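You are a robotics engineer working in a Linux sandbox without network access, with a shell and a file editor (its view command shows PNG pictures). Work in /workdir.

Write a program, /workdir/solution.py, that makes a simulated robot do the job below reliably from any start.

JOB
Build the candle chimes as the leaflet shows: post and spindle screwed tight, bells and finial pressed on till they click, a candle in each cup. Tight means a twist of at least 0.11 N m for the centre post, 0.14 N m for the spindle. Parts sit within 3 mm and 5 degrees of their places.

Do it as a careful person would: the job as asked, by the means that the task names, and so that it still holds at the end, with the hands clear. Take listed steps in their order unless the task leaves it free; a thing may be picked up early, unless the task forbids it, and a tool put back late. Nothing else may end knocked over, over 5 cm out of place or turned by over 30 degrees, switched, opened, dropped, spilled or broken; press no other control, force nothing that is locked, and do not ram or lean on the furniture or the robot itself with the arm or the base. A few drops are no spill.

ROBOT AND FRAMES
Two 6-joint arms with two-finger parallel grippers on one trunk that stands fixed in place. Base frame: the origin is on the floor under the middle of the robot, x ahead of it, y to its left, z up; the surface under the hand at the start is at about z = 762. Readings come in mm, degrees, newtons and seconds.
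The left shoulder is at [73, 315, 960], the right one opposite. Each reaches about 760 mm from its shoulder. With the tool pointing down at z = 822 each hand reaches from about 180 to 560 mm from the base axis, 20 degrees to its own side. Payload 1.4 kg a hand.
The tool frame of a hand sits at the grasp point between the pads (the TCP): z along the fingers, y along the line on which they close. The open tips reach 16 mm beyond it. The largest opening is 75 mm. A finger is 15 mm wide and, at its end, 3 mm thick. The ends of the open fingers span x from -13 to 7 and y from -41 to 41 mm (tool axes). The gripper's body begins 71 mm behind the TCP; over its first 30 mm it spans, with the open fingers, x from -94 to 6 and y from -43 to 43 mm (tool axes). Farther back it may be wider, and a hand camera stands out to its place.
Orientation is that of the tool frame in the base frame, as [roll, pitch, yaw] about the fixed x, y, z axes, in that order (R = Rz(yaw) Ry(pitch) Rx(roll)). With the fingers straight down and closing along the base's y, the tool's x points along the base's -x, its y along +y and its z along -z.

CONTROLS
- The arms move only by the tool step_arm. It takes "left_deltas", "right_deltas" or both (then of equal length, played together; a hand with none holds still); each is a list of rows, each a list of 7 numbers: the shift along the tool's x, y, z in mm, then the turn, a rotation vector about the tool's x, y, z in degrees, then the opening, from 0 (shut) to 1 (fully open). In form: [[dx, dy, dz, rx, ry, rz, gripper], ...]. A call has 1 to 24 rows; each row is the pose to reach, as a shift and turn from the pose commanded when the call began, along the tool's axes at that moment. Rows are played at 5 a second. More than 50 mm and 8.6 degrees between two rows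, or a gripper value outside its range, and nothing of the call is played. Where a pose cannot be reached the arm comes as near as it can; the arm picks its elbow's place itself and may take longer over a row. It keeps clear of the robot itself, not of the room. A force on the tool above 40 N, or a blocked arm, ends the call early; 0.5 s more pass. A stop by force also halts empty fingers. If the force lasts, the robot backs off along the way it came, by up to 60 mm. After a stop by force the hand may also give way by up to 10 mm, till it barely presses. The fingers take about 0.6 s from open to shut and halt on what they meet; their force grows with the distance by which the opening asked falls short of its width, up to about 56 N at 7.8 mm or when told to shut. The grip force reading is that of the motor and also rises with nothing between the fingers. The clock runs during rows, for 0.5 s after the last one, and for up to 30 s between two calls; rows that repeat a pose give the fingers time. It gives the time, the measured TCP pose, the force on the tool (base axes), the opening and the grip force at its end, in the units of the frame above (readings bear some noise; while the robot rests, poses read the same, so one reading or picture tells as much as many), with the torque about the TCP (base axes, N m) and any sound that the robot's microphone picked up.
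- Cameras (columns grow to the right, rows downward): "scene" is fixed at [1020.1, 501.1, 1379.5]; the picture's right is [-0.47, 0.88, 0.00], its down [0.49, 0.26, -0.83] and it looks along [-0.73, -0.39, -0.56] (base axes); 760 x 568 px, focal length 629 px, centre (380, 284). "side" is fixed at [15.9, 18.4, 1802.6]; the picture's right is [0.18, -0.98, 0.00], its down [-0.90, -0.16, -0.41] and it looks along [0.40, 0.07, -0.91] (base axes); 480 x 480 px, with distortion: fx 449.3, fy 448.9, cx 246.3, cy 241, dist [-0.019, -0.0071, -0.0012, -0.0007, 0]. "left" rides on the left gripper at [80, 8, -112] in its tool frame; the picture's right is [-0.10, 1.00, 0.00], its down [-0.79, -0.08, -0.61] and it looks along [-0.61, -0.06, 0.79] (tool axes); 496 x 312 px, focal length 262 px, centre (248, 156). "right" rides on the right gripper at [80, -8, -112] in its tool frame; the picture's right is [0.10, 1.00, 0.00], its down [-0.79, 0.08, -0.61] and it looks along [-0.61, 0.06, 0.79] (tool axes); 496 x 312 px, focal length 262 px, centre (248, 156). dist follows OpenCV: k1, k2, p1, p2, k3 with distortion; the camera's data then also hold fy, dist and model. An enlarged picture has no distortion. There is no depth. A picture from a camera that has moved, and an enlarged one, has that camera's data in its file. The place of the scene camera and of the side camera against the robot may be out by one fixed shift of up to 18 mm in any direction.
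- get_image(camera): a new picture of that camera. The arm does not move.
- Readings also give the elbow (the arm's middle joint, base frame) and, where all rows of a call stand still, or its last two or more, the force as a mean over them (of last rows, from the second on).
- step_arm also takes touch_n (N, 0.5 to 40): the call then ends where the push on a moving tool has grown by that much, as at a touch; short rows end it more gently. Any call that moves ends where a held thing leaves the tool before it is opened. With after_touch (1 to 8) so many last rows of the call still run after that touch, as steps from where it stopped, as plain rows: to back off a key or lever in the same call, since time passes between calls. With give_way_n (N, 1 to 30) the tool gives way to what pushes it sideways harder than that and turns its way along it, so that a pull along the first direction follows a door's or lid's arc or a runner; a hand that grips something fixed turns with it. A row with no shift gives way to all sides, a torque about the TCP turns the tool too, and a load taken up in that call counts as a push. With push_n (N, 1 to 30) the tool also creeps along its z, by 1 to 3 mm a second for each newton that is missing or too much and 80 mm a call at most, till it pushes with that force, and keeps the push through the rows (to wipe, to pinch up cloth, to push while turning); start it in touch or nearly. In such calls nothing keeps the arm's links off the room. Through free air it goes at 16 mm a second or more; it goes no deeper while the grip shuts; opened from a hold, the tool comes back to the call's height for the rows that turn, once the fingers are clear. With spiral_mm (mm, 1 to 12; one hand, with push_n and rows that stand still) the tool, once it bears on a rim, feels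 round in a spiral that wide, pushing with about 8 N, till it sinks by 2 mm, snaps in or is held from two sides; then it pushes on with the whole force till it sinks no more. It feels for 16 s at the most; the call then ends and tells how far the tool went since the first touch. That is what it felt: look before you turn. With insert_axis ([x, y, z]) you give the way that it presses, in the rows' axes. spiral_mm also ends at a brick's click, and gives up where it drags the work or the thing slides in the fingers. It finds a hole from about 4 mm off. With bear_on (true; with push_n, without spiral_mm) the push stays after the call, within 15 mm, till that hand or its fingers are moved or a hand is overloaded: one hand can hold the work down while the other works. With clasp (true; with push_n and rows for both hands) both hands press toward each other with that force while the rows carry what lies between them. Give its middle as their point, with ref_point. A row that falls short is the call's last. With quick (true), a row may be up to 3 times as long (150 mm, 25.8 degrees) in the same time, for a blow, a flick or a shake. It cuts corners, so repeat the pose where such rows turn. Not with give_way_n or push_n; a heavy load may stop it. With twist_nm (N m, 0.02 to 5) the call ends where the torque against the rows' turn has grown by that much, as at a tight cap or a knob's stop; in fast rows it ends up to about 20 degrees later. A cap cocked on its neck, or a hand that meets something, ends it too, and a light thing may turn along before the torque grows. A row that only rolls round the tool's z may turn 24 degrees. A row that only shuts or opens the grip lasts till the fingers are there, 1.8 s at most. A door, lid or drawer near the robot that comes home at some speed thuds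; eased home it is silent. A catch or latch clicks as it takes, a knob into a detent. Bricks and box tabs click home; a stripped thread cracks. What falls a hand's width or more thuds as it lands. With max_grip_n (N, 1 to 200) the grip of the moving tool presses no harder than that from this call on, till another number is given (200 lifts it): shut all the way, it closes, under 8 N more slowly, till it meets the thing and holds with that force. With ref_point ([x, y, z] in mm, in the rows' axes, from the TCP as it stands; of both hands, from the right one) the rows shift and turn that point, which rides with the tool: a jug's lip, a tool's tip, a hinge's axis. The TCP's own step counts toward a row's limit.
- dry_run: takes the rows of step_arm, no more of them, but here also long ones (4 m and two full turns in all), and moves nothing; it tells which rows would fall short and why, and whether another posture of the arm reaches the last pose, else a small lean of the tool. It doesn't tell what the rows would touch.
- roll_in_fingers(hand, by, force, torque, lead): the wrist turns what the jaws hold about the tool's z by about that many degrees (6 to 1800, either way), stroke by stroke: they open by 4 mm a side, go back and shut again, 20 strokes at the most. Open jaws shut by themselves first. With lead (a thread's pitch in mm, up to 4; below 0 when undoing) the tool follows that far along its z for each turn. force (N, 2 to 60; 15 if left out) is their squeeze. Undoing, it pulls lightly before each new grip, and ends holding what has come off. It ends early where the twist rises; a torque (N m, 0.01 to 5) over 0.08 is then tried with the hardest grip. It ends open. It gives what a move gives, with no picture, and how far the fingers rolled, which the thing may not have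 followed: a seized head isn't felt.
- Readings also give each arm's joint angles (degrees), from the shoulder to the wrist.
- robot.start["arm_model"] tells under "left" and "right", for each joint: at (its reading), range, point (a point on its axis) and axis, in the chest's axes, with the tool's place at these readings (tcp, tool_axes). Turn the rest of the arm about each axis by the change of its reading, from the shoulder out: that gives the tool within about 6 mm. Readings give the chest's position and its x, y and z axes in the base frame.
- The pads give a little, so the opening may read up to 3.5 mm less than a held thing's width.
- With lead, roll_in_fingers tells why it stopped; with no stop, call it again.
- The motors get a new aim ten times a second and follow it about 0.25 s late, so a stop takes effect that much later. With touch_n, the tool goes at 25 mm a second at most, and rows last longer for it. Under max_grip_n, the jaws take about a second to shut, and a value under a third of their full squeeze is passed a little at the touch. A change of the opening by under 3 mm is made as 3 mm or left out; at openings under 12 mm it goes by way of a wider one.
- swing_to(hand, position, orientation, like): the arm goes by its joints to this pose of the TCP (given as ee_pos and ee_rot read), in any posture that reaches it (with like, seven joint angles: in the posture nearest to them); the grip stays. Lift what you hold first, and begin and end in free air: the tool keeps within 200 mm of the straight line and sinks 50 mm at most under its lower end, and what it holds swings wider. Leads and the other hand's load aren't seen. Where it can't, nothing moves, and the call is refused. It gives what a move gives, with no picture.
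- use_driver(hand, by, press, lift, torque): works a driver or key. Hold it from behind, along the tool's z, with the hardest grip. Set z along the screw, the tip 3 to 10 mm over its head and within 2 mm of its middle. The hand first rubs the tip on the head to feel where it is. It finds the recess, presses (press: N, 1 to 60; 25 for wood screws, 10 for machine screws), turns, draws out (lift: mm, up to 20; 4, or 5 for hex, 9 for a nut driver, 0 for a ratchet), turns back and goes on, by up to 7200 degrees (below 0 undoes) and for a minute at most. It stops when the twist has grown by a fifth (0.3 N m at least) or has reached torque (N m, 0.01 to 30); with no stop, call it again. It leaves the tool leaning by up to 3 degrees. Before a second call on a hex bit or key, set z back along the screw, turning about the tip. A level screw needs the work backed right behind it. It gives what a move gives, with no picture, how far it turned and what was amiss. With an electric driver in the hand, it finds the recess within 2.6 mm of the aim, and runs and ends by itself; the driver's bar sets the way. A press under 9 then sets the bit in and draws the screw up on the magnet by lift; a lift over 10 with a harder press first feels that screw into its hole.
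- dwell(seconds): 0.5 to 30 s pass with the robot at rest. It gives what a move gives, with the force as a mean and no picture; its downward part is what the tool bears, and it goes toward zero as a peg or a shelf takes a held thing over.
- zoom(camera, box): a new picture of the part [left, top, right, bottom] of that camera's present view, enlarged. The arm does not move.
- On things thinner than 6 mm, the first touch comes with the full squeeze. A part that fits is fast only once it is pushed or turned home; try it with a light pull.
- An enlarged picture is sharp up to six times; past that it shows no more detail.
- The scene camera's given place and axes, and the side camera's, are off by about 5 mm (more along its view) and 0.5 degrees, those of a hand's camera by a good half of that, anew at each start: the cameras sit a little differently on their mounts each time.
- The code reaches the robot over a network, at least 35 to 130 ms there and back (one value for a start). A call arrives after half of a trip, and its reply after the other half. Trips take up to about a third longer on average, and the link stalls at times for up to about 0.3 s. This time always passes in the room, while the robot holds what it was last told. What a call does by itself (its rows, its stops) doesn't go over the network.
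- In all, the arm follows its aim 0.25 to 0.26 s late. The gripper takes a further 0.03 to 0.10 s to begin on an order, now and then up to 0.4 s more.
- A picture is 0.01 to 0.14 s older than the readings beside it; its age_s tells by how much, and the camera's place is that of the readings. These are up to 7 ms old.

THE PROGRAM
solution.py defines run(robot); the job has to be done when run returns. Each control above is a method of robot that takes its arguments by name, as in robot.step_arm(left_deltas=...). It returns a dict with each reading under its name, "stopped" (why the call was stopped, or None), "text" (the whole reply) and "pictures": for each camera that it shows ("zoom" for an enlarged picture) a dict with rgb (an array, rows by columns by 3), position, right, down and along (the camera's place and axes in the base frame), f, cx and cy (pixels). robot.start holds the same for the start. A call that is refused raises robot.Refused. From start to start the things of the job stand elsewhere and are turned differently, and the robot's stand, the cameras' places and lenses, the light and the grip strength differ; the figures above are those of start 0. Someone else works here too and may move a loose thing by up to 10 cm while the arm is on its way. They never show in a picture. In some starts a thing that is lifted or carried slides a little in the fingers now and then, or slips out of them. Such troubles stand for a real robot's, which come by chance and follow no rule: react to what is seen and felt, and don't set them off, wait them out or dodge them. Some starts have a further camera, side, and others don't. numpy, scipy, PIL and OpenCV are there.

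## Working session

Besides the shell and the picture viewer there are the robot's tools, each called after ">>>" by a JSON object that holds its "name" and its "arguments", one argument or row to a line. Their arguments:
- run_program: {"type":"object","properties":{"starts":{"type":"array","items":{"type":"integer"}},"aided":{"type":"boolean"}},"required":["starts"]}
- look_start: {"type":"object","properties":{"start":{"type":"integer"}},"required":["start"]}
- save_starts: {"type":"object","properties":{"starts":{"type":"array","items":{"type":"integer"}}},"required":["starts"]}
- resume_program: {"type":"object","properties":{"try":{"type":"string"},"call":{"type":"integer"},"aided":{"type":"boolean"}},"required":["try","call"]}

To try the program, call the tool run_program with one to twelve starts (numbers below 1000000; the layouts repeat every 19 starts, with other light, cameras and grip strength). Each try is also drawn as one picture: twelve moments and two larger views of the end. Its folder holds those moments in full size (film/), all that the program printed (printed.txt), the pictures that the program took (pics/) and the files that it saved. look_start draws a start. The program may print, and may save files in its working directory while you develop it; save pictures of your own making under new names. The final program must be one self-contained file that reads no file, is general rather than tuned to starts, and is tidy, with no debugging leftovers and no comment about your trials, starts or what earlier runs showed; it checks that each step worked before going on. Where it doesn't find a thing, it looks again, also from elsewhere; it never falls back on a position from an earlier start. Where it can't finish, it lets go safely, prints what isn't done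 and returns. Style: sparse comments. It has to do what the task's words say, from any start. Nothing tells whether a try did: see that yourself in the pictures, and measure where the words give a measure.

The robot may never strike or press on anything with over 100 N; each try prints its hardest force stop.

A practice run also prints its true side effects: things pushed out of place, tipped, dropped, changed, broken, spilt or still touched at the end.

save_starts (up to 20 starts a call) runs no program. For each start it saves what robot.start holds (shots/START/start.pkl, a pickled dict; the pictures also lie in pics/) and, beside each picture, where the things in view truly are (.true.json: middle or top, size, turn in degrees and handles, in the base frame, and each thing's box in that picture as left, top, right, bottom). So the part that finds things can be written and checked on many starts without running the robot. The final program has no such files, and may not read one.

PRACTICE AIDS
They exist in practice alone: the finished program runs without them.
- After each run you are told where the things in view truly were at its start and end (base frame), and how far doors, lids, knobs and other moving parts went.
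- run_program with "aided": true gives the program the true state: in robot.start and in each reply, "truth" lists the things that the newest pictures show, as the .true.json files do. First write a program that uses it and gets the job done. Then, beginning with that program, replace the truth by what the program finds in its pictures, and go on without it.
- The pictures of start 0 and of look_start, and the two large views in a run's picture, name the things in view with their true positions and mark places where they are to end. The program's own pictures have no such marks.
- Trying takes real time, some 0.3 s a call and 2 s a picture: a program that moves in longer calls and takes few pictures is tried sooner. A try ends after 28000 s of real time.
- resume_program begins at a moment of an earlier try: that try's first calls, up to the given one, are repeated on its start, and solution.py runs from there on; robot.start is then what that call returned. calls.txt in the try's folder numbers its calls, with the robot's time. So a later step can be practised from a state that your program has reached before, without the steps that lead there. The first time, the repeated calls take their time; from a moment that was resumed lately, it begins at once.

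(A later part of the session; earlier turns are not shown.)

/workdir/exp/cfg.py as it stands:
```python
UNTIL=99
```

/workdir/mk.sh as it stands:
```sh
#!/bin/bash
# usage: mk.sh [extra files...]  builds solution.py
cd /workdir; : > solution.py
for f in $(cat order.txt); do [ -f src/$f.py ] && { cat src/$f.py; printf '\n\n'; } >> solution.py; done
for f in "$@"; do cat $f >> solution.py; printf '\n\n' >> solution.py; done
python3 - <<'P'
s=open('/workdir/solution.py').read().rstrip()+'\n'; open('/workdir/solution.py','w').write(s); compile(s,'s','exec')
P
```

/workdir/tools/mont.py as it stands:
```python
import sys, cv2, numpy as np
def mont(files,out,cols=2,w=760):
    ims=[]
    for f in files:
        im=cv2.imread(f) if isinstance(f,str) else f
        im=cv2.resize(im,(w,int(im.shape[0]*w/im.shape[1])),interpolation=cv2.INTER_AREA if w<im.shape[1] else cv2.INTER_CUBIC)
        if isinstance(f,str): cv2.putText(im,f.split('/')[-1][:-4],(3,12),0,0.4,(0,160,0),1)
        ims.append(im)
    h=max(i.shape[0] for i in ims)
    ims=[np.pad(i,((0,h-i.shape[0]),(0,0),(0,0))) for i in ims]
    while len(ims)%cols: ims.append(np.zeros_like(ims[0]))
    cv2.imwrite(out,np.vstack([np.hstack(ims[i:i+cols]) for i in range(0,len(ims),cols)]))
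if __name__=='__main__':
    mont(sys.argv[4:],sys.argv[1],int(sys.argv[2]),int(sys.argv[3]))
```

```bash
cd /workdir && cat src/find.py
```

```text
Rest = collections.namedtuple("Rest", "tilt period step")
UPRIGHT = Rest(0, 360, 360)
RESTS = dict(base=[UPRIGHT], rack=[Rest(0, 180, 7.5)], wheel=[Rest(0, 40, 10)], post=[UPRIGHT, Rest(91, 360, 8)],
             arm=[Rest(0, 180, 7.5)], spindle=[Rest(90, 360, 10), UPRIGHT], finial=[Rest(95, 360, 15), UPRIGHT],
             bell=[UPRIGHT, Rest(110, 360, 24)], candle=[Rest(90, 360, 8)])
CORES = dict(base=9, rack=26, wheel=60, post=83, arm=6, spindle=8, finial=15, bell=12, candle=50)
SPINS = dict(base=range(0, 90, 15), post=(0, 15, 30), wheel=(0, 40, 80))
SLOTS = (-67.5, -22.5, 22.5, 67.5)
TALLEST = 145.0


def within_reach(points):
    return (points[..., 0] > 150) & (points[..., 0] < 760) & (np.abs(points[..., 1]) < 620)


class Chart:
    """A picture made ready for a search: its edges by kind and direction, and where the robot hides the table."""

    def __init__(self, view, screens, arm):
        self.live, self.view, self.arm, self.q = view, copy.copy(view), arm, arm and arm.q
        self.refresh()
        self.grid = np.stack(np.meshgrid(*(np.arange(n, dtype=np.float32) for n in view.size)), -1)
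        coarse = self.grid[2::4, 2::4]
        rays = view.ray(coarse.reshape(-1, 2))
        hidden = blocked(screens, view.eye() + rays * 24, view.eye() + rays * 1500, -3) > 0
        self.hidden = cv2.resize(hidden.reshape(coarse.shape[:2]).astype(np.uint8), view.size, interpolation=cv2.INTER_NEAREST) > 0
        normals = [level(22.5 * k)[:2] for k in range(16)]
        jumps = np.array([np.linalg.norm(self.step(view.colour, n), axis=2) for n in normals])
        plain = 255 * jumps / (jumps + 7) * (jumps / (jumps.max(0) + 1e-3)) ** 3
        self.edges = [np.uint8([p * (0.1 + 0.9 * np.clip(self.step(view.tint[..., k], 2.5 * n) / 0.13, 0, 1))
                                for p, n in zip(plain, normals)]) for k in (0, 1)] + [np.uint8(0.8 * plain)]
        self.widened = {}

    def refresh(self):
        """Place the camera where it stood for this picture, by all that has been learnt since."""
        T = self.live.camera.T
        self.view.camera = Node(self.arm.tool(self.q) @ T if self.arm else T)

    def step(self, image, n):
        inner, outer = (cv2.remap(image, self.grid + np.float32(s * n), None, cv2.INTER_LINEAR, None, cv2.BORDER_REPLICATE)
                        for s in (-1, 1))
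        return inner - outer

    def score(self, points, across, stuff, shifts, tolerance):
        """How well an outline lies on the picture's edges at each shift; what is out of view counts little."""
        view = self.view
        uv, depth = view.pixels(points + shifts[:, None])
        normal = view.pixels(points + across + shifts.mean(0))[0] - view.pixels(points + shifts.mean(0))[0]
        direction = np.round(np.arctan2(normal[:, 1], normal[:, 0]) * 8 / np.pi).astype(int) % 16
        radius = int(np.clip(round(tolerance * view.f / max(np.median(depth), 100)), 1, 7))
        u, v = np.moveaxis(np.clip(np.round(uv), 0, view.size - 1).astype(int), -1, 0)
        kinds = np.select([(stuff == BRASS) | (stuff == WOOD), stuff == WAX], [0, 1], 2)
        strength = np.zeros(u.shape)
        for kind in np.unique(kinds):
            if (kind, radius) not in self.widened:
                self.widened[kind, radius] = np.array([cv2.dilate(e, np.ones((2 * radius + 1,) * 2)) for e in self.edges[kind]])
            k = kinds == kind
            strength[:, k] = self.widened[kind, radius][direction[k], v[:, k], u[:, k]] / 255
        return np.where(view.inside(uv, 3) & (depth > 30) & ~self.hidden[v, u], strength, 0.2).mean(1)

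    def spots(self, name, known):
        """Pixels of this part's colour that no known thing accounts for."""
        tint = self.view.tint
        if name == "bell":
            dark = np.uint8(np.clip((tint[..., 2] + 2.1) * 200, 0, 255))
            mask = (dark > cv2.medianBlur(dark, 41) + 12.0) & (tint[..., 0] < 0.16) & (tint[..., 1] < 0.2)
        else:
            mask = tint[..., 1] > 0.2 if name == "candle" else tint[..., 0] > 0.16
        stride = 3 if name in ("base", "rack") else 2
        mask = (cv2.dilate(mask.astype(np.uint8), np.ones((5, 5), np.uint8)) > 0) & ~self.hidden
        uv = self.grid[::stride, ::stride][mask[::stride, ::stride]]
        ground = self.view.at_height(uv, TABLE + 5)
        uv, ground = (a[np.linalg.norm(ground - self.view.eye(), axis=1) < 2000] for a in (uv, ground))
        return uv[blocked(known, np.broadcast_to(self.view.eye(), ground.shape), ground, -2) == 0]

    def guesses(self, family, known, rests):
        """Scores and poses, best first, in which the first body, with those that it carries, may lie on the table."""
        body, found = family[0], []
        uv, core = self.spots(body.name, known), UP * CORES[body.name]
        for rest in rests:
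            R = rot([0, np.radians(rest.tilt), 0])
            height = TABLE - ((body.shape.corners - core) @ R.T)[:, 2].min()
            places = self.view.at_height(uv, height)
            places = places[within_reach(places)]
            tiles = np.unique(np.round(places[:, :2] / 130), axis=0, return_inverse=True)[1].ravel()
            for tile, yaw in itertools.product(np.unique(tiles), np.arange(0, rest.period, rest.step)):
                here = places[tiles == tile]
                body.T = pose(here.mean(0), yaw_rot(yaw) @ R) @ pose(-core)
                scores = self.score(*outline(family, self.view.eye()), here - here.mean(0), 1.5 + np.ptp(body.shape.corners) / 90)
                found.append((float(scores.max()), shifted(body.T, here[scores.argmax()] - here.mean(0))))
        return sorted(found, key=lambda guess: -guess[0])


def outline(family, eye):
    """Points on the outer outline of these bodies, the outward direction there, and their stuff."""
    parts = []
    for body in family:
        T = body.world()
        rows = body.shape.edges(apply(inv(T), eye), np.ptp(body.shape.corners) / 22)
        parts.append(np.c_[apply(T, rows[:, :3]), rows[:, 3:6] @ T[:3, :3].T, rows[:, 6:9] @ T[:3, :3].T, rows[:, 10]])
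    rows = np.vstack(parts)
    rows = rows[np.any(rows[:, 6:9] != 0, axis=1)]
    p = rows[:, :3]
    back = (eye - p) / np.linalg.norm(eye - p, axis=1)[:, None]
    across = np.cross(back, rows[:, 3:6])
    across *= (np.sign((across * rows[:, 6:9]).sum(1)) / np.maximum(np.linalg.norm(across, axis=1), 1e-9))[:, None]
    keep = np.flatnonzero(blocked(family, p + 1.5 * across - 300 * back, p + 1.5 * across + 300 * back) == 0)
    keep = keep[np.linspace(0, len(keep) - 1, min(len(keep), 110)).astype(int)]
    return p[keep], across[keep], rows[keep, 9].astype(int)


def leaflet_pose(charts):
    """The pose at which the rim of the leaflet's card lies best on the edges of all these pictures."""
    corners = np.array([(-210, -96, 0), (210, -96, 0), (210, 54, 265), (-210, 54, 265)], float)
    sides = list(zip(corners, np.roll(corners, -1, axis=0)))
    rim = np.vstack([np.linspace(a, b, 20)[1:-1] for a, b in sides])
    across = np.repeat([unit((a + b) / 2 - corners.mean(0)) for a, b in sides], 18, axis=0)
    best = (0.0, np.array([700.0, 0.0, TABLE]), -90.0)
    for step, counts, turns in ((12, (20, 32), np.arange(-40, 41, 4)), (4, (4, 4), np.arange(-4, 5))):
        _, middle, heading_so_far = best
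        shifts = np.array(list(itertools.product(*(range(-n, n + 1) for n in counts), [0]))) * step
        options = []
        for yaw in heading_so_far + turns:
            R = yaw_rot(yaw)
            scores = np.mean([chart.score(rim @ R.T + middle, across @ R.T, np.full(len(rim), PAPER), shifts, 0.4 * step + 2)
                              for chart in charts], axis=0)
            options.append((float(scores.max()), middle + shifts[scores.argmax()], yaw))
        best = max(options, key=lambda option: option[0])
    return pose(best[1], yaw_rot(best[2]))


class Finder(Cell):
    """Finds the parts on the table."""

    def __init__(self, robot):
        super().__init__(robot)
        names = ["base", "leaflet", "rack", "wheel", "post", "arm", "spindle", "finial"] + ["bell"] * 2 + ["candle"] * 4
        self.parts = [self.belief.add(Node(np.eye(4), None, self.shapes[name], name), doubt(1, 1)) for name in names]
        self.base, self.leaflet, self.rack = self.parts[:3]
        for candle, x in zip(self.named("candle"), SLOTS):
            self.belief.put(candle, pose([x, 0, 6]), doubt([0.8, 0.8, 0.4], [1, 1, 1]), self.rack)

    def named(self, name):
        return [part for part in self.parts if part.name == name]

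    def family(self, part):
        return [part] + [other for other in self.parts if part in other.chain()[1:]]

    def missing(self):
        return [part for part in self.parts if part not in self.things and part.parent is None and part is not self.leaflet]

    def forget(self, part):
        self.things = [thing for thing in self.things if part not in thing.chain()]

    def chart(self, camera):
        arm = next((arm for arm in self.arms if arm.name == camera), None)
        return Chart(self.shoot(camera), [body for body in self.bodies() if body not in self.things], arm)

    def suppose(self, part, T, view):
        """Put the part where a picture suggests, sure of its place in that picture alone."""
        lying = tilt(T) > 45
        self.belief.put(part, T, doubt([30, 30, 0.5 if lying else 0.15], [2, 2, 7] if lying else [0.15, 0.15, 6]))
        core = UP * CORES[part.name]
        scale = view.f / np.linalg.norm(apply(T, core) - view.eye())
        self.belief.measure(pixel_rates(self.belief, view, part, core), np.zeros(2), np.full(2, 2 * scale + 1))

    def stands_apart(self, view, part):
        """Whether most of what lies around the part in the picture is bare table."""
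        points, across, _ = outline([part], view.eye())
        uv = view.pixels(points + 5 * across)[0]
        rays = view.ray(uv)
        others = [body for body in self.bodies() if body is not part]
        free = view.inside(uv) & (blocked(others, view.eye() + 24 * rays, view.at_height(uv, TABLE + 1), -2) == 0)
        tint = view.tint[uv[free, 1].astype(int), uv[free, 0].astype(int)]
        return np.all(tint < [0.05, 0.2, -1.45], axis=1).sum() > 0.6 * max(free.sum(), len(uv) / 2)

    def fit_family(self, view, part):
        supports = [self.match(view, body, 0.35) for body in self.family(part)]
        if part is self.rack and len(supports) > 1:
            return min(support or 0.0 for support in supports[1:])
        if part.name in ("spindle", "finial", "bell", "candle") and not self.stands_apart(view, part):
            return 0.0
        return supports[0] or 0.0

    def confirm(self, chart, part, poses, least):
        """Try these poses on an enlarged picture and keep the best, if the picture bears it out."""
        before, camera = self.belief.save(), chart.live.camera.name
        self.things += self.family(part)
        self.suppose(part, poses[0], chart.live)
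        view = self.shoot(camera, self.family(part)) if self.seen_share(camera, part) > 0.45 else None
        best = (least, None)
        for T in poses if view else []:
            self.belief.restore(before)
            self.suppose(part, T, chart.live)
            support = self.fit_family(view, part)
            if support > best[0]:
                best = (support, self.belief.save())
        self.belief.restore(best[1] or before)
        if best[1] is None:
            self.forget(part)
        return best[1] is not None

    def detect(self, chart, part, least, fallen=False):
        chart.refresh()
        guesses = chart.guesses(self.family(part), self.things, RESTS[part.name][:None if fallen else 1])
        core = UP * CORES[part.name]
        for _ in range(3):
            if not guesses or guesses[0][0] < least - 0.18:
                return False
            top, first = guesses[0]
            near = [np.linalg.norm(apply(T, core) - apply(first, core)) < 30 for _, T in guesses]
            poses = []
            for score, T in itertools.compress(guesses, near):
                if score > 0.75 * top and len(poses) < 3 and all(gap(T, other)[1] > 35 for other in poses):
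                    poses.append(T)
            poses = [P for T in poses for P in spun(T, SPINS.get(part.name, [0]) if tilt(T) < 45 else [0])]
            if self.confirm(chart, part, poses, least):
                return True
            guesses = [guess for guess, close in zip(guesses, near) if not close]
        return False

    def azimuth(self, arm, point):
        return heading(point - arm.mount[:3, 3])

    def visit(self, arm, point, yaw, pitch):
        """Point the hand's camera at this point from a safe height, as near to that yaw and pitch as can be."""
        cloud, load = self.cloud(arm, alone=True), self.load(arm)
        for share, more, distance in itertools.product((1, 0.5), (0, 15, 30), (310, 360, 420)):
            R = tool_rot(self.azimuth(arm, point) + yaw * share, pitch + more)
            T = pose(point - R @ (arm.camera.T[:3, 3] + distance * unit([-0.36, 0, 1])), R)
            q = arm.solve(T, 5)
            if q is not None and arm.clearance(q, arm.opening, cloud, load, self.floor) > 35:
                with contextlib.suppress(Trouble):
                    self.park(self.other(arm))
                    self.travel(arm, T, 30)
                    return True
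        return False

    def scan(self, camera, least, fallen):
        chart = self.chart(camera)
        for thing in self.things:
            if thing.name in ("base", "wheel", "post", "arm"):
                self.match(chart.live, thing, 0.6)
        for part in self.missing():
            self.detect(chart, part, least, fallen)

    def search(self, near, fallen):
        """Look for what is missing, with the fixed cameras and then from place to place with those on the hands."""
        spots = [np.array([x, y, TABLE]) for x in (250, 410, 560) for y in (-300, -110, 90, 290, 480)]
        spots.sort(key=lambda spot: np.linalg.norm(spot - near) + 400 * ((spot[1] > 0) != (near[1] > 0)) * (not fallen))
        for least, yaw in ((0.68, 0), (0.58, 45)):
            for place in self.fixed + spots:
                if not self.missing():
                    return
                if isinstance(place, str):
                    self.scan(place, least, fallen)
                    continue
                arm = self.arms[int(place[1] < 0)]
                if self.visit(arm, place, yaw * arm.sign, 0):
                    self.scan(arm.name, least, fallen)
            for arm in self.arms:
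                self.park(arm)
        if self.missing():
            raise Trouble("not found: " + ", ".join(part.name for part in self.missing()))

    def survey(self):
        """Find everything, and learn how the arms and cameras truly stand against it."""
        charts, self.floor = [], TALLEST

        def take(camera):
            charts.append(self.chart(camera))
            if self.base in self.things:
                self.match(charts[-1].live, self.base, 0.55)
            else:
                self.detect(charts[-1], self.base, 0.66)

        def place_leaflet():
            for chart in charts:
                chart.refresh()
            self.leaflet.T = leaflet_pose(charts)

        for arm in self.arms[::-1]:
            self.park(self.other(arm))
            for x, y, z, pitch in ((230, 130, 990, -4), (250, 90, 1000, 20), (285, 90, 990, 48)):
                self.travel(arm, pose([x, y * arm.sign, z], tool_rot(-15 * arm.sign, pitch)))
                take(arm.name)
        self.park(self.arms[0])
        for camera in self.fixed:
            take(camera)
        place_leaflet()
        self.things.append(self.leaflet)
        self.search(np.array([400, 200, TABLE]), False)
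        self.floor = 0.0
        for arm in self.arms:
            for yaw, pitch in ((0, 25), (-55, 5), (55, 5)):
                if self.visit(arm, self.base.middle(), yaw, pitch):
                    self.look(arm.name, [self.base], self.things)
        place_leaflet()
```

```bash
cd /workdir && cat src/handle.py
```

```text
FINGER_EDGE = np.array([[5.9, 0, 16], [-6.7, 0, 16], [7, 0, -13.4]])

Grip = collections.namedtuple("Grip", "width lowest force leans step")
GRIPS = dict(post=Grip(20.5, 69.0, 25, (0, 15, 30, 45), 45), candle=Grip(12.4, 58.0, 12, (0, 15, 30, 45, 60), 20),
             arm=Grip(18.0, 2.5, 25, (0, -12, 15, 30, 42), 180), bell=Grip(14.0, 16.8, 50, (10, 0, 20, 28, 45), 20),
             wheel=Grip(16.0, 61.0, 25, (0, 15, 30, 45, 55), 20), spindle=Grip(21.0, 1.0, 30, (0, -12, 30, 45, 60), 45),
             finial=Grip(18.0, 1.5, 50, (12, 20, 25, 30, 36, 45), 20))
LYING_LEANS = (55, 68, 78, 90, 105, -35, -45)
TURNING_LEANS = (90, -90, 75, -75, 105, -105, 60, -60, 120, -120)


class Lost(Trouble):
    def __init__(self, part):
        super().__init__(f"the {part.name} isn't where it was")
        self.part = part


def grip_on(name, yaw, pitch, beyond=np.inf):
    """The tool's pose in the frame of a part; its fingers reach no farther than beyond past the part's axis."""
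    R = tool_rot(yaw, pitch)
    edge = (FINGER_EDGE - PAD) @ R.T
    back = max(0.0, edge[:, 0].max() - beyond)
    return pose(UP * (GRIPS[name].lowest - edge[:, 2].min()) - R @ PAD - [back, 0, 0], R)


def grips_for(part, lying_leans=LYING_LEANS):
    """Grips in the part's frame, each with how awkward it is."""
    grip, T = GRIPS[part.name], part.world()
    if tilt(T) < 45:
        return [(grip_on(part.name, yaw, pitch), abs(pitch - grip.leans[0]))
                for pitch in grip.leans for yaw in range(0, 360, grip.step)]
    down = pose(R=yaw_rot(heading(-T[2, :3])))
    beyond = apply(T, UP * (grip.lowest + 7))[2] - TABLE - 2
    return [(down @ grip_on(part.name, 0 if pitch > 0 else 180, pitch, beyond), abs(abs(pitch) - 80)) for pitch in lying_leans]


def headroom(part, G):
    """How far a grip must be raised for the fingertips to be well over the part."""
    top = apply(part.world(), part.shape.cloud)[:, 2].max()
    return max(45.0, top + 15 - apply(part.world() @ G, FINGER_EDGE)[:, 2].min())


def offset(part, holder, local):
    return inv(holder.world() @ local) @ part.world()


class Handler(Finder):
    """Takes parts up and sets them down."""

    def rate(self, arm, T, rise, opening, cloud):
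        """How good a pose of the tool is, with the way up from it; None if it is not possible."""
        q, above = arm.solve(T, 5), arm.solve(shifted(T, UP * rise), 4)
        if q is None or above is None:
            return None
        room = min(arm.clearance(p, opening, cloud, floor=-6) for p in (q, above))
        slack = min(map(arm.linkage.slack, (q, above)))
        if room < 0.5:
            return None
        twist = 0.03 * abs(np.degrees(q[5])) + 0.1 * abs(np.degrees(q[4]) - 90)
        return 12 * np.log(min(room, 15)) + 6 * np.log(min(slack, 25)) - twist

    def picks(self, arm, part, grips):
        """Scores and grips by which this hand can take the part, the best of each lean."""
        cloud, best = self.cloud(arm, alone=True), {}
        for G, awkward in grips:
            score = self.rate(arm, part.world() @ G, headroom(part, G), GRIPS[part.name].width + 22, cloud)
            key = round(tilt(G)), part.name == "arm" and G[0, 0] > 0, tilt(part.world()) > 45 and G[2, 0] > 0
            if score is not None and score - 0.15 * awkward > best.get(key, [-np.inf])[0]:
                best[key] = (score - 0.15 * awkward, G)
        return list(best.values())

    def best_seat(self, arm, part, G, seats, rise):
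        """The score and the seat that suit this grip best, or None."""
        cloud = self.cloud(arm, [part], alone=True)
        rated = [(self.rate(arm, seat @ G, rise, GRIPS[part.name].width + 10, cloud), seat) for seat in seats]
        return max((option for option in rated if option[0] is not None), key=lambda option: option[0], default=None)

    def first_allowed(self, options):
        """Of rows of score, hand, tool poses and more, the best whose poses the robot would take."""
        for option in sorted(options, key=lambda option: -option[0])[:10]:
            arm = option[1]
            self.park(self.other(arm))
            if all(q is not None and self.allowed(arm, q) for q in map(arm.solve, option[2])):
                return option
        return None

    def grip_options(self, part, seats, rise):
        options = []
        for arm in self.arms:
            for here, G in self.picks(arm, part, grips_for(part)):
                there = self.best_seat(arm, part, G, seats, rise)
                if there:
                    options.append((here + there[0], arm, [part.world() @ G, there[1] @ G], G))
        return options

    def places(self, part, rest):
        """Poses like rest, shifted and turned, in which the part has free table around it; each with the shift."""
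        cloud = np.vstack([apply(thing.world(), thing.shape.cloud) for thing in self.things if thing is not part])
        middle = apply(rest, part.shape.corners.mean(0))
        radius = np.hypot(*(apply(rest, part.shape.corners) - middle).T[:2]).max()
        for distance, direction in [(0, 0), *itertools.product((70, 140, 220), range(0, 360, 45))]:
            x, y, _ = place = middle + level(direction) * distance
            if 220 < x < 540 and -320 < y < 440 and np.hypot(*(cloud - place).T[:2]).min() > radius + 18:
                for yaw in range(0, 360, 30):
                    yield shifted(turned_about(rest, middle, UP * np.radians(yaw)), place - middle), distance

    def turning_options(self, part, seats, rise):
        """Ways to lay the part down elsewhere, so that it can then be taken as its seat needs."""
        width, options, onward = GRIPS[part.name].width + 22, [], []
        clouds = {arm: self.cloud(arm, [part], alone=True) for arm in self.arms}
        for arm, (G, awkward) in itertools.product(self.arms, grips_for(part)):
            there = self.best_seat(arm, part, G, seats, rise)
            if there:
                onward.append((there[0] - 0.15 * awkward, arm, G))
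        onward = sorted(onward, key=lambda way: -way[0])[:4]
        picks = [(arm, *pick) for arm in self.arms
                 for pick in sorted(self.picks(arm, part, grips_for(part, TURNING_LEANS)), key=lambda pick: -pick[0])[:2]]
        for place, distance in self.places(part, part.world()):
            again = [(self.rate(arm, place @ G, 45, width, clouds[arm]), there) for there, arm, G in onward]
            then = max((here + there for here, there in again if here is not None), default=None)
            for arm, here, G in picks if then else []:
                down = self.rate(arm, place @ G, 45, width, clouds[arm])
                if down is not None:
                    options.append((min(here + down, then) + 0.3 * then - 0.02 * distance, arm, [part.world() @ G, place @ G], G, place))
        return options

    def check(self, arm, part):
        """Make sure that the part is where it is thought to be, from just over it."""
        support = self.watch(arm, [part], self.things)[0] or 0.0
        if part.parent is None and (support < 0.6 or tilt(part.world()) > 45):
            before = self.belief.save()
            self.forget(part)
            if self.detect(self.chart(arm.name), part, max(0.58, support + 0.08), True):
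                raise Trouble(f"the {part.name} lies otherwise")
            self.belief.restore(before)
            self.things += self.family(part)
        if support < 0.5:
            raise Lost(part)
        self.review(part)

    def review(self, but=None):
        """See that nothing else that stands loose on the table has been moved."""
        loose = [thing for thing in self.things if thing.parent is None and thing not in (self.leaflet, but)]
        view = self.shoot(self.fixed[0])
        for thing in loose:
            if self.seen_share(self.fixed[0], thing) > 0.8 and not self.match(view, thing, 0.4):
                if not any(self.look(camera, [thing])[0] for camera in self.fixed):
                    raise Lost(thing)

    def approach(self, arm, part, G):
        """Bring the open hand down around the part, looking on the way."""
        self.park(self.other(arm))
        self.jaws(arm, GRIPS[part.name].width + 24)
        self.travel(arm, self.over(arm, part.world() @ G, headroom(part, G)))
        self.check(arm, part)
        for height in (16, 2):
            if self.line(arm, shifted(part.world() @ G, UP * height), step=8, touch_n=18):
                raise Trouble(f"the hand met something over the {part.name}")
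            if self.look(arm.name, [part], self.things if height > 2 else ())[0] == 0 and not self.second_look([part])[0]:
                raise Lost(part)
        self.settle(arm, part.world() @ G, 1.0, 3)

    def close(self, arm, part, force):
        self.jaws(arm, 0, rest=3, max_grip_n=force)
        if not -4.5 < arm.opening - GRIPS[part.name].width < 3:
            raise Trouble(f"the fingers missed the {part.name}")

    def grasp(self, arm, part, G):
        self.approach(arm, part, G)
        self.close(arm, part, GRIPS[part.name].force)
        self.rest = part.world()
        self.belief.hand_over(part, arm.hand)
        arm.held = part
        self.belief.loosen(part, doubt([0.8, 3, 0.8], [3, 1.5, 5]), arm.tool() @ pose(PAD))
        for z in (0, 20):
            point = apply(part.T, apply(inv(part.T), PAD) * UP + UP * z)
            M = (at_frame(arm.tool() @ pose(point)) @ self.belief.relative(part, arm.hand))[1:2]
            self.belief.measure(M, -point[1:2], [0.3])

    def lift(self, arm, part, G):
        self.grasp(arm, part, G)
        self.rise(arm, 44)
        self.look(arm.name, [part])

    def take(self, part, seats, rise):
        """Get the part into a hand that can bring it to one of the seats, laying it anew first if need be."""
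        for arm in self.arms:
            if arm.held is part:
                if self.best_seat(arm, part, inv(part.T), seats, rise - 10):
                    return arm
                self.put_aside(arm)
        direct = self.first_allowed(self.grip_options(part, seats, rise))
        if (direct is None or direct[0] < 68) and part.parent is None:
            turning = self.first_allowed(self.turning_options(part, seats, rise))
            if turning and (direct is None or turning[0] / 1.3 > direct[0] + 8):
                _, arm, _, G, place = turning
                self.lift(arm, part, G)
                self.set_down(arm, place)
                direct = self.first_allowed(self.grip_options(part, seats, rise))
        if direct is None:
            raise Trouble(f"no way to take the {part.name}")
        self.lift(direct[1], part, direct[3])
        return direct[1]

    def set_down(self, arm, place):
        part = arm.held
        self.travel(arm, shifted(place @ inv(part.T), UP * 45))
        self.look(arm.name, [part])
        self.line(arm, shifted(place @ inv(part.T), UP * 8), step=8, touch_n=18)
        self.sink(arm, Node(np.eye(4)), place)
        self.release(arm, None, doubt([3, 3, 3], [4, 4, 6]))
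        if tilt(place) < 45:
            self.belief.tie(part, None, place, [np.inf, np.inf, 0.3, 0.3, 0.3, np.inf])
        self.check(arm, part)

    def put_aside(self, arm):
        """Set the held part down on the table as it lay before."""
        part = arm.held
        rest = shifted(self.rest, UP * (TABLE - apply(self.rest, part.shape.corners)[:, 2].min()))
        best = self.best_seat(arm, part, inv(part.T), [place for place, _ in self.places(part, rest)], 45)
        if best is None:
            raise Trouble(f"no place to set the {part.name} down")
        self.set_down(arm, best[1])

    def aim(self, arm, seat):
        """The tool's pose that puts the held part on the seat; one that is round keeps its heading."""
        T = arm.held.world()
        R = seat[:3, :3] if arm.held.name == "arm" else rot(np.cross(T[:3, 2], seat[:3, 2])) @ T[:3, :3]
        return pose(seat[:3, 3], R) @ inv(arm.held.T)

    def sink(self, arm, holder, local):
        """Go down in short steps till the part is seated or something holds it up."""
        def height():
            return arm.held.world()[2, 3] - (holder.world() @ local)[2, 3]

        goal = height()
        while goal > -3.5 and height() - goal < 5.5:
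            goal = max(goal - 3.0, -3.5)
            self.line(arm, shifted(self.aim(arm, holder.world() @ local), UP * goal), step=1.6, rest=0)

    def release(self, arm, holder, cov):
        part, G = arm.held, inv(arm.held.T)
        self.belief.hand_over(part, holder)
        arm.held = None
        self.command(arm, [arm.q + arm.lead / 2])
        self.jaws(arm, GRIPS[part.name].width + 16, rest=3)
        self.belief.loosen(part, cov, pose(part.middle()))
        self.rise(arm, headroom(part, G))
```

```bash
cd /workdir && cat src/job.py; cat tools/ck.py tools/L.py; ls tools exp
```

```text
Fit = collections.namedtuple("Fit", "holder landing home depth over play")
FITS = dict(post=Fit("base", 26.0, 22.0, 7.2, 7.2, 0.2), candle=Fit("base", 10.0, 10.0, 17.5, 17.5, 1.2),
            arm=Fit("post", 115.2, 115.2, 21.8, 21.8, 0.4), spindle=Fit("post", 133.0, 127.0, 4.0, 4.0, 0.2),
            bell=Fit("arm", 8.0, 7.0, 9.0, 18.4, 0.5), wheel=Fit("spindle", 8.0, 8.0, 22.0, 72.0, 1.0),
            finial=Fit("wheel", 79.2, 78.2, 9.8, 9.8, 0.5))
TORQUES = dict(post=0.5, spindle=0.37)
ANY_WAY = range(0, 360, 20)


class Job(Handler):
    """Builds the chimes."""

    def holder(self, part):
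        return self.named(FITS[part.name].holder)[0]

    def hover(self, arm, holder, local, height):
        """Line the held part up at this height over its seat, which is at local in the holder's frame."""
        part = arm.held
        for _ in range(7):
            self.belief.loosen(part, doubt([0.2, 0, 0.2], [0, 0.3, 0]), arm.tool() @ pose(PAD))
            if self.watch(arm, [part, holder], self.things)[1] == 0 and not any(self.watch(arm, [self.base])):
                raise Lost(self.base)
            seen = offset(part, holder, local)
            for _ in range(5):
                now = offset(part, holder, local)
                if np.hypot(*now[:2, 3]) < 0.7 and tilt(now) < 1.0 and -1.2 < now[2, 3] - height < 2.5:
                    break
                above = height + 0.25 * max(0.0, now[2, 3] - height - 4)
                self.line(arm, shifted(self.aim(arm, holder.world() @ local), UP * above), step=5, rest=0)
            if np.hypot(*seen[:2, 3]) < 1.6 and tilt(seen) < 1.6 and seen[2, 3] < height + 5:
                break

    def enter(self, arm, holder, local):
        """Lower the held part onto its seat; where it stands on the rim, try again a little aside."""
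        part, depth = arm.held, FITS[arm.held.name].depth
        for attempt in range(9):
            aside = shifted(local, level(137.5 * attempt) * 0.55 * np.sqrt(max(0, attempt - 1)))
            self.hover(arm, holder, aside, depth + 3.5)
            self.sink(arm, holder, aside)
            self.watch(arm, [part, holder])
            left = offset(part, holder, local)[2, 3]
            if left < min(depth / 2, 3.0):
                return
            self.line(arm, shifted(arm.tool(), UP * (depth + 4 - left)), step=3, rest=0)
        raise Trouble(f"the {part.name} would not go on")

    def bring(self, part, spot, yaws):
        """Fetch the part and lower it onto its holder at this spot. Gives the hand that holds it there."""
        fit, holder = FITS[part.name], self.holder(part)

        def seats():
            return spun(holder.world() @ pose([*spot, fit.landing]), yaws)

        arm = self.take(part, seats(), fit.over + 16)
        best = self.best_seat(arm, part, inv(part.T), seats(), fit.over + 6)
        if best is None:
            raise Trouble(f"the {part.name} lies badly in the hand")
        local = inv(holder.world()) @ best[1]
        self.travel(arm, shifted(best[1] @ inv(part.T), UP * (fit.over + 16)))
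        self.enter(arm, holder, local)
        return arm

    def leave(self, arm, spot, height):
        """Let go of the part on its holder, and see that it stays there."""
        part, holder = arm.held, self.holder(arm.held)
        self.release(arm, holder, doubt([1, 1, 1.5], [2, 2, 3]))
        self.verify(arm, part, spot, height)

    def verify(self, arm, part, spot, height):
        holder, play, local = self.holder(part), FITS[part.name].play, pose([*spot, height])
        if not self.watch(arm, [part, holder], self.things)[0]:
            raise Lost(part)
        off = offset(part, holder, local)
        if np.hypot(*off[:2, 3]) > 3.5 or abs(off[2, 3]) > 2.5 or tilt(off) > 5:
            raise Trouble(f"the {part.name} doesn't sit right")
        self.belief.tie(part, holder, local, [play, play, 0.5, 2 * play, 2 * play, np.inf])

    def place(self, part, spot=(0, 0), yaws=ANY_WAY):
        self.leave(self.bring(part, spot, yaws), spot, FITS[part.name].home)

    def place_candle(self, part, cup):
        """A candle that has sunk against the side of its cup is set in anew."""
        for _ in range(3):
            self.place(part, cup)
            if tilt(part.world()) < 3:
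                break

    def place_arm(self, part):
        """The arm lies midway between the candles."""
        between = heading((inv(self.holder(part).world()) @ self.base.world())[:3, 0])
        self.place(part, yaws=between + np.arange(0, 360, 90))
        if abs(wrap(heading((inv(self.base.world()) @ part.world())[:3, 0]), 90)) > 3:
            raise Trouble("the arm lies askew")

    def bear(self, arm, part, newtons, home):
        """Push straight down on the part; the joints stay near home, their angles before the push."""
        goal = 0.3 * home + 0.7 * arm.q + newtons * arm.bend(arm.q, part.world()[:3, 3])
        return self.command(arm, list(np.linspace(arm.aimed, goal, 4)[1:]) + [goal])

    def swing(self, arm, part, angle, newtons=0.0, **options):
        """Turn the tool about the part's axis by this angle, pushing down; gives why it stopped short."""
        start, axis = arm.tool(), part.world()[:3, 3]
        steps = np.linspace(0, angle, int(abs(angle) / 7.8) + 2)[1:]
        path = [arm.solve(turned_about(start, axis, UP * np.radians(a)), -4) for a in steps]
        path = list(itertools.takewhile(lambda q: q is not None, path))
        return self.play(arm, path, rest=0, push=newtons and (newtons, axis), **options) if path else "out of reach"

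    def start_thread(self, part):
        arm = self.bring(part, (0, 0), ANY_WAY)
        cloud, turn = self.cloud(arm), 0
        while turn < 48:
            q = arm.solve(turned_about(arm.tool(), part.world()[:3, 3], -UP * np.radians(turn + 8)), 4)
            if q is None or arm.clearance(q, arm.opening + 16, cloud) < 5 or not self.allowed(arm, q):
                break
            turn += 8
        self.swing(arm, part, -turn, twist_nm=0.2)
        self.leave(arm, (0, 0), FITS[part.name].landing)

    def arc(self, arm, part, pitch):
        """The widest range of headings through which the open hand can turn about an upright part."""
        cloud, width = self.cloud(arm, alone=True), GRIPS[part.name].width
        runs = [[]]
        for yaw in self.azimuth(arm, part.middle()) + np.arange(-104, 105, 8):
            q = arm.solve(pose(part.world()[:3, 3]) @ grip_on(part.name, yaw, pitch), 7)
            if q is not None and arm.clearance(q, width + 18, cloud) > 3.5:
                runs[-1].append(yaw)
            else:
                runs.append([])
        return max(runs, key=len)

    def tighten(self, arm, part, room):
        """Push down, so that the base can't turn along, and turn on by degrees. Tells whether the twist was reached."""
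        self.jaws(arm, 0, rest=2, max_grip_n=200)
        start, home, axis, torque = arm.tool(), arm.q, part.world()[:3, 3], TORQUES[part.name]
        newtons, angle = min(12.0, 0.85 * arm.most_push(home, axis)), 0.0
        for share in (0.35, 0.7, 1):
            self.bear(arm, part, newtons * share, home)
        while angle < room and arm.torque[2] < torque:
            angle += 1.0 if arm.torque[2] > 0.18 else 2.5
            q = arm.solve(turned_about(start, axis, -UP * np.radians(angle)), -4)
            if q is None or self.command(arm, [q + newtons * arm.bend(q, axis)] * 2):
                break
        tight = arm.torque[2] >= torque
        self.bear(arm, part, newtons / 2, arm.q)
        return tight

    def screw(self, part):
        """Turn the part down stroke by stroke till it is tight."""
        grip, holder = GRIPS[part.name], self.holder(part)

        def at(yaw):
            return pose(part.world()[:3, 3]) @ grip_on(part.name, yaw, pitch)

        def facing():
            return arc[0] + wrap(heading(arm.tool()[:3, 1]) - 90 - arc[0] - 90) + 90

        arcs = [(arm, pitch, self.arc(arm, part, pitch)) for arm in self.arms for pitch in grip.leans]
        arm, pitch, arc = max(arcs, key=lambda option: min(len(option[2]), 23) - abs(option[1]) / 10)
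        self.park(self.other(arm))
        for end in (0, -1):
            while len(arc) > 4 and not self.allowed(arm, arm.solve(shifted(at(arc[end]), -UP * 12), -30)):
                arc.pop(end)
        if len(arc) < 5:
            raise Trouble(f"no room to turn the {part.name}")
        arc = arc[(len(arc) - 23) // 2:][:23] if len(arc) > 23 else arc
        self.approach(arm, part, inv(part.world()) @ at(arc[len(arc) // 2]))
        for _ in range(int(3000 / (arc[-1] - arc[0] - 10)) + 3):
            self.swing(arm, part, arc[-1] - facing())
            if not any(self.look(arm.name, [part, holder], self.things)) and not any(self.second_look([part, holder])):
                raise Lost(part)
            self.settle(arm, at(facing()), 1.0, 3)
            self.close(arm, part, 25)
            self.bear(arm, part, 4, arm.q)
            stop = self.swing(arm, part, arc[0] + 8 - facing(), 4, twist_nm=0.18)
            tight = stop and self.tighten(arm, part, min(28, facing() - arc[0]))
            self.bear(arm, part, 0, arm.q)
            self.jaws(arm, grip.width + 20, rest=2)
            self.belief.loosen(part, doubt([0, 0, 0.5], [0, 0, 20]))
            self.belief.loosen(self.base, doubt([2, 2, 0], [0, 0, 7]) if stop else doubt([1, 1, 0], [0, 0, 1.5]))
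            if tight:
                self.rise(arm, headroom(part, inv(part.world()) @ arm.tool()))
                self.watch(arm, [self.base], self.things)
                return self.verify(arm, part, (0, 0), FITS[part.name].home)
        raise Trouble(f"the {part.name} doesn't get tight")

    def press(self, part, spot):
        """Press the part till it clicks, with a steep grip; the wrist is too soft for any other."""
        arm = next((arm for arm in self.arms if arm.held is part), None)
        if arm and arm.most_push(arm.q, part.world()[:3, 3]) < 20:
            self.leave(arm, spot, FITS[part.name].landing)
            arm = None
        if arm is None:
            options = [(score + 3 * min(26, arm.most_push(arm.solve(part.world() @ G), part.world()[:3, 3])), arm, [part.world() @ G], G)
                       for arm in self.arms for score, G in self.picks(arm, part, grips_for(part))]
            best = self.first_allowed(options)
            if best is None:
                raise Trouble(f"no way to press the {part.name}")
            arm = best[1]
            self.grasp(arm, part, best[3])
        home, most, newtons = arm.q, min(31.0, arm.most_push(arm.q, part.world()[:3, 3])), 0.0
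        while newtons < most and not self.clicked():
            newtons = min(most, newtons + (4 if newtons < 12 else 2.5))
            if self.bear(arm, part, newtons, home):
                newtons = 0.0
                break
        for share in (0.6, 0.3, 0):
            self.bear(arm, part, newtons * share, home)
        self.leave(arm, spot, FITS[part.name].home)
        if not self.clicked():
            raise Trouble(f"the {part.name} didn't click")

    def clicked(self):
        return any("snap" in sound or "click" in sound for sound in self.sounds)

    def press_on(self, part, spot=(0, 0)):
        if not self.sits(part, spot):
            self.sounds.clear()
            self.bring(part, spot, ANY_WAY)
        self.press(part, spot)

    def screw_on(self, part):
        if not self.sits(part, (0, 0)):
            self.start_thread(part)
        self.screw(part)

    def sits(self, part, spot):
        """Whether the part is on its holder, if not yet home."""
        if part.parent is not self.holder(part):
            return False
        off = offset(part, part.parent, pose([*spot, FITS[part.name].landing]))
        return np.hypot(*off[:2, 3]) < 3.5 and off[2, 3] < 2.5 and tilt(off) < 8

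    def recover(self, trouble):
        """Back away upward, and find again what has got lost."""
        lost = [trouble.part] if isinstance(trouble, Lost) else []
        for arm in self.arms:
            with contextlib.suppress(Trouble):
                self.command(arm, [arm.q] * 3)
            if arm.held and arm.opening < 2.5:
                self.belief.hand_over(arm.held, None)
                lost.append(arm.held)
                arm.held = None
            if arm.held is None and arm.opening < 36:
                self.jaws(arm, 36, rest=2)
            self.back_off(arm)
        for part in lost:
            root, near = part.chain()[-1], part.middle() * [1, 1, 0] + UP * TABLE
            if root is not part and self.stays(root):
                self.belief.hand_over(part, None)
                root = part
            self.forget(root)
            self.floor = TALLEST
            try:
                self.search(near, True)
            finally:
                self.floor = 0.0

    def stays(self, root):
        arm = self.arms[int(root.middle()[1] < 0)]
        self.visit(arm, root.middle(), 0, 15)
        return any(support and support > 0.55 for support in self.watch(arm, self.family(root)[:3]))

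    def persist(self, action, *arguments):
        trouble = None
        for _ in range(6):
            try:
                if trouble:
                    self.recover(trouble)
                if self.missing():
                    break
                return action(*arguments)
            except Trouble as new:
                trouble = new
        raise trouble

    def steps(self):
        """The leaflet's steps, in its order."""
        post, arm, spindle, wheel, finial = (self.named(name)[0] for name in ("post", "arm", "spindle", "wheel", "finial"))
        candles, bells = self.named("candle"), self.named("bell")
        cups = [level(45 + 90 * k)[:2] * CUP_RADIUS for k in range(4)]
        cups.sort(key=lambda cup: -np.linalg.norm(apply(self.base.world(), [*cup, 0]) - self.rack.middle() + [150, 0, 0]))
        return ([("post screwed tight", self.screw_on, post)]
                + [(f"candle {k + 1} in its cup", self.place_candle, candles[k], cups[k]) for k in range(4)]
                + [("bell arm on the post", self.place_arm, arm), ("spindle screwed tight", self.screw_on, spindle)]
                + [(f"bell {k + 1} pressed on", self.press_on, bells[k], (side * PEG_RADIUS, 0)) for k, side in enumerate((1, -1))]
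                + [("vane wheel on the spindle", self.place, wheel), ("finial pressed on", self.press_on, finial)])

    def withdraw(self):
        for arm in self.arms:
            if arm.held:
                with contextlib.suppress(Trouble):
                    self.put_aside(arm)
            arm.held = None
            with contextlib.suppress(Trouble):
                self.jaws(arm, max(arm.opening, 36), rest=2)
                self.back_off(arm)
                self.park(arm)


def run(robot):
    job = Job(robot)
    left = [("everything",)]
    try:
        job.survey()
        left = job.steps()
        while left:
            job.persist(*left[0][1:])
            left.pop(0)
    except Trouble as trouble:
        print(f"Stopped, because {trouble}. Not done: {', '.join(step[0] for step in left)}.")
    job.withdraw()
exec(open('/workdir/tools/L.py').read())
import types
_mod=types.ModuleType('devmod'); sys.modules['devmod']=_mod
for k,v in list(globals().items()):
    if isinstance(v,type): setattr(_mod,k,v)
def ck(path):
    n,s,extra=pickle.load(open(path,'rb')); s.shapes=make_shapes()
    for b in s.parts: b.shape=s.shapes[b.name]
    return s,extra
import pickle, json, sys, glob, os, time
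ORDER=open('/workdir/order.txt').read().split()
for f in ORDER:
    if os.path.exists(f'/workdir/src/{f}.py'): exec(compile(open(f'/workdir/src/{f}.py').read(),f'/workdir/src/{f}.py','exec'))
np.set_printoptions(suppress=True,linewidth=200,precision=2)
sys.path.insert(0,'/workdir/tools')
from mont import mont
def start(s): return pickle.load(open(f'/workdir/shots/{s}/start.pkl','rb'))
def truth(s):
    t={}
    for f in glob.glob(f'/workdir/shots/{s}/pics/*.true.json'):
        for o in json.load(open(f))['things']: t[(o['name'],tuple(o['centre']))]=o
    return list(t.values())
def draw(view,traces,s=1):
    im=cv2.resize(view.rgb[...,::-1],None,fx=s,fy=s,interpolation=cv2.INTER_CUBIC).copy()
    for t in traces:
        if t is None or t.view is not view: continue
        uv=view.pixels(apply(t.body.world(),t.local))[0]; a=t.agreement() if hasattr(t,'found') else np.zeros(len(uv))
        for p,k,o in zip(uv,a,t.outer):
            c=((0,255,0) if o else (255,255,0)) if k>.4 else ((0,0,255) if o else (255,0,255))
            cv2.circle(im,tuple(np.round(((p+.5)*s-.5)*8).astype(int)),7,c,-1,cv2.LINE_AA,3)
    return im
exp:
basic.py
cfg.py
common.py
e1.py
e2.py
probe.py
x1.py
x2.py
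x3.py
x4.py
x5.py
x6.py

tools:
L.py
body.py
calib.py
ck.py
dyn.py
fake.py
fing.py
lib.py
mont.py
plan.py
rect.py
surv.py
```

View /workdir/start0/pics/000_scene.png

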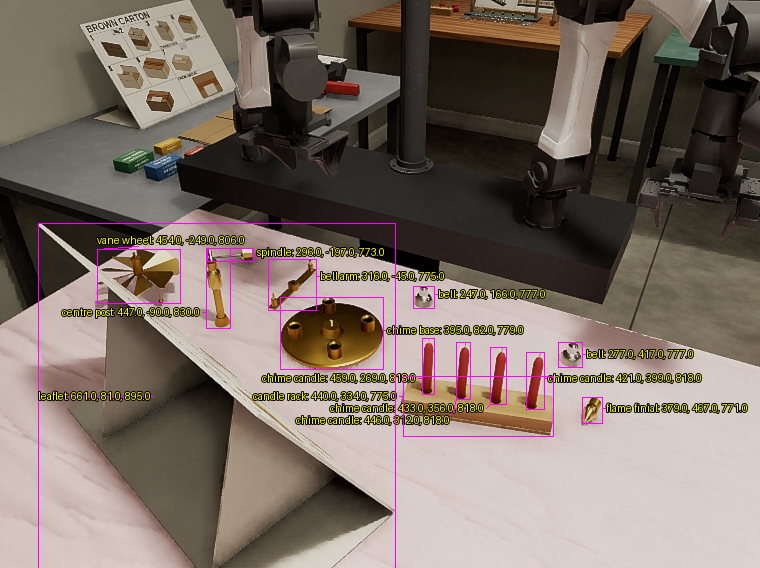

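```bash
cd /workdir && ls runs | tr '\n' ' '; echo; ls runs/017_start5 | grep -v jpg | tr '\n' ' '; echo; ls shots | tr '\n' ' '; nproc; free -m; du -sh runs; df -h /workdir | tail -1; cat tools/body.py | head -50
```

```text
002_start0 003_start10 003_start12 003_start17 003_start4 004_start0 004_start10 004_start13 004_start16 004_start2 004_start4 005_start10 006_start11 006_start2 007_start11 007_start2 008_start11 009_start11 010_start0 010_start12 010_start4 010_start7 011_start12 011_start14 011_start4 011_start7 012_start3 013_start12 013_start16 013_start4 013_start7 014_start19 014_start20 014_start21 014_start22 014_start23 014_start24 014_start25 014_start26 014_start27 014_start28 014_start29 014_start30 015_start0 015_start1 015_start5 015_start9 016_start0 016_start1 016_start5 016_start9 017_start1 017_start10 017_start11 017_start12 017_start2 017_start3 017_start4 017_start5 017_start6 017_start7 017_start8 017_start9 018_start0 018_start3 019_start0 019_start3 
calls.pkl calls.txt ck_0.pkl ck_1.pkl ck_10.pkl ck_2.pkl ck_3.pkl ck_4.pkl ck_5.pkl ck_6.pkl ck_7.pkl ck_8.pkl ck_9.pkl film film.png log.txt pics printed.txt solution.py 
0 1 10 11 12 13 14 15 16 17 18 2 3 4 5 6 7 8 9 2
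               total        used        free      shared  buff/cache   available
Mem:            3984         369        3477          13         374        3615
Swap:              0           0           0
4.5G	runs
/dev/vda        252G  6.9G   75G   9% /
exec(open('/workdir/tools/L.py').read())
import collections
D=[]
for s in (0,3):
    st=start(s)
    class R: start=st
    job=Job(R())
    for name,g,qs,t in pickle.load(open(f'/workdir/runs/019_start{s}/probe.pkl','rb')):
        arm=job.arms[name=='right']
        m=re.search(r'\(row (\d+): (.*?); short by ([\d.]+) mm and ([\d.]+)',t)
        if not m: D.append((job,arm,g,qs[-1],None,'free' if 'in reach' in t else t[:60])); continue
        k=int(m.group(1))-1
        if k<=5 or 'body' not in m.group(2): D.append((job,arm,g,qs[k],None,'early '+m.group(2)[:30] if k<=5 else m.group(2)[:30])); continue
        f=np.clip(1-float(m.group(3))/9,0,1)
        D.append((job,arm,g,qs[k-1]+(qs[k]-qs[k-1])*f,qs[k-1],'body'))
print(collections.Counter(d[-1] for d in D))
job=D[0][0]
cloud=np.array([(x,y,z) for x in(146,) for y in np.arange(-440,441,5) for z in np.arange(780,859,6)]+[(x,y,858) for x in np.arange(-80,146,6) for y in np.arange(-440,441,5)]+[(x,y,z) for x in(40,) for y in np.arange(-40,41,8) for z in np.arange(858,1500,8)])
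rows=[]
for job,arm,g,q,_,why in D:
    if why not in('body','free'): continue
    fr=arm.frames(q); T=arm.tool(q)
    d=[min(f.shape.distance(apply(inv(T@pose([0,s*g*37.5,0])),cloud)) for f,s in zip(arm.fingers,(1,-1)))]
    c=apply(inv(T),cloud)
    d+=[(c@p[:,:3].T+p[:,3]).max(1).min() for p,_ in arm.hand.shape.hulls]
    d+=[arm.links[k].shape.distance(apply(inv(fr[k]),cloud)) for k in(3,2)]
    rows.append([why=='body',*T[:3,3],wrap(heading(T[:3,1])-90),np.degrees(np.arcsin(T[2,0])),g,*d])
rows=np.array(rows); np.save('/tmp/body.npy',rows); pickle.dump([(a.name,g,q,a.tool(q),a.frames(q),w) for j,a,g,q,_,w in D if w in('body','free')],open('/tmp/body.pkl','wb'))
np.set_printoptions(precision=0)
b=rows[rows[:,0]==1]; print(b[np.argsort(b[:,4])][::9,1:]); print(np.percentile(b[:,7:].min(1),[0,5,25,50,75,95,100]))
f=rows[rows[:,0]==0]; print(np.percentile(f[:,7:].min(1),[0,5,25,50,75,95,100]))
```

```bash
cd /workdir && echo "UNTIL=0" > exp/cfg.py && ./mk.sh dev.py exp/cfg.py && ls runs/017_start2/ck_0.pkl runs/017_start10/ck_0.pkl runs/017_start*/ck_0.pkl runs/016_start0/ck_0.pkl
```

```text
runs/016_start0/ck_0.pkl
runs/017_start1/ck_0.pkl
runs/017_start11/ck_0.pkl
runs/017_start12/ck_0.pkl
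runs/017_start3/ck_0.pkl
runs/017_start4/ck_0.pkl
runs/017_start5/ck_0.pkl
runs/017_start6/ck_0.pkl
runs/017_start7/ck_0.pkl
runs/017_start8/ck_0.pkl
runs/017_start9/ck_0.pklls: cannot access 'runs/017_start2/ck_0.pkl': No such file or directory
ls: cannot access 'runs/017_start10/ck_0.pkl': No such file or directory
```

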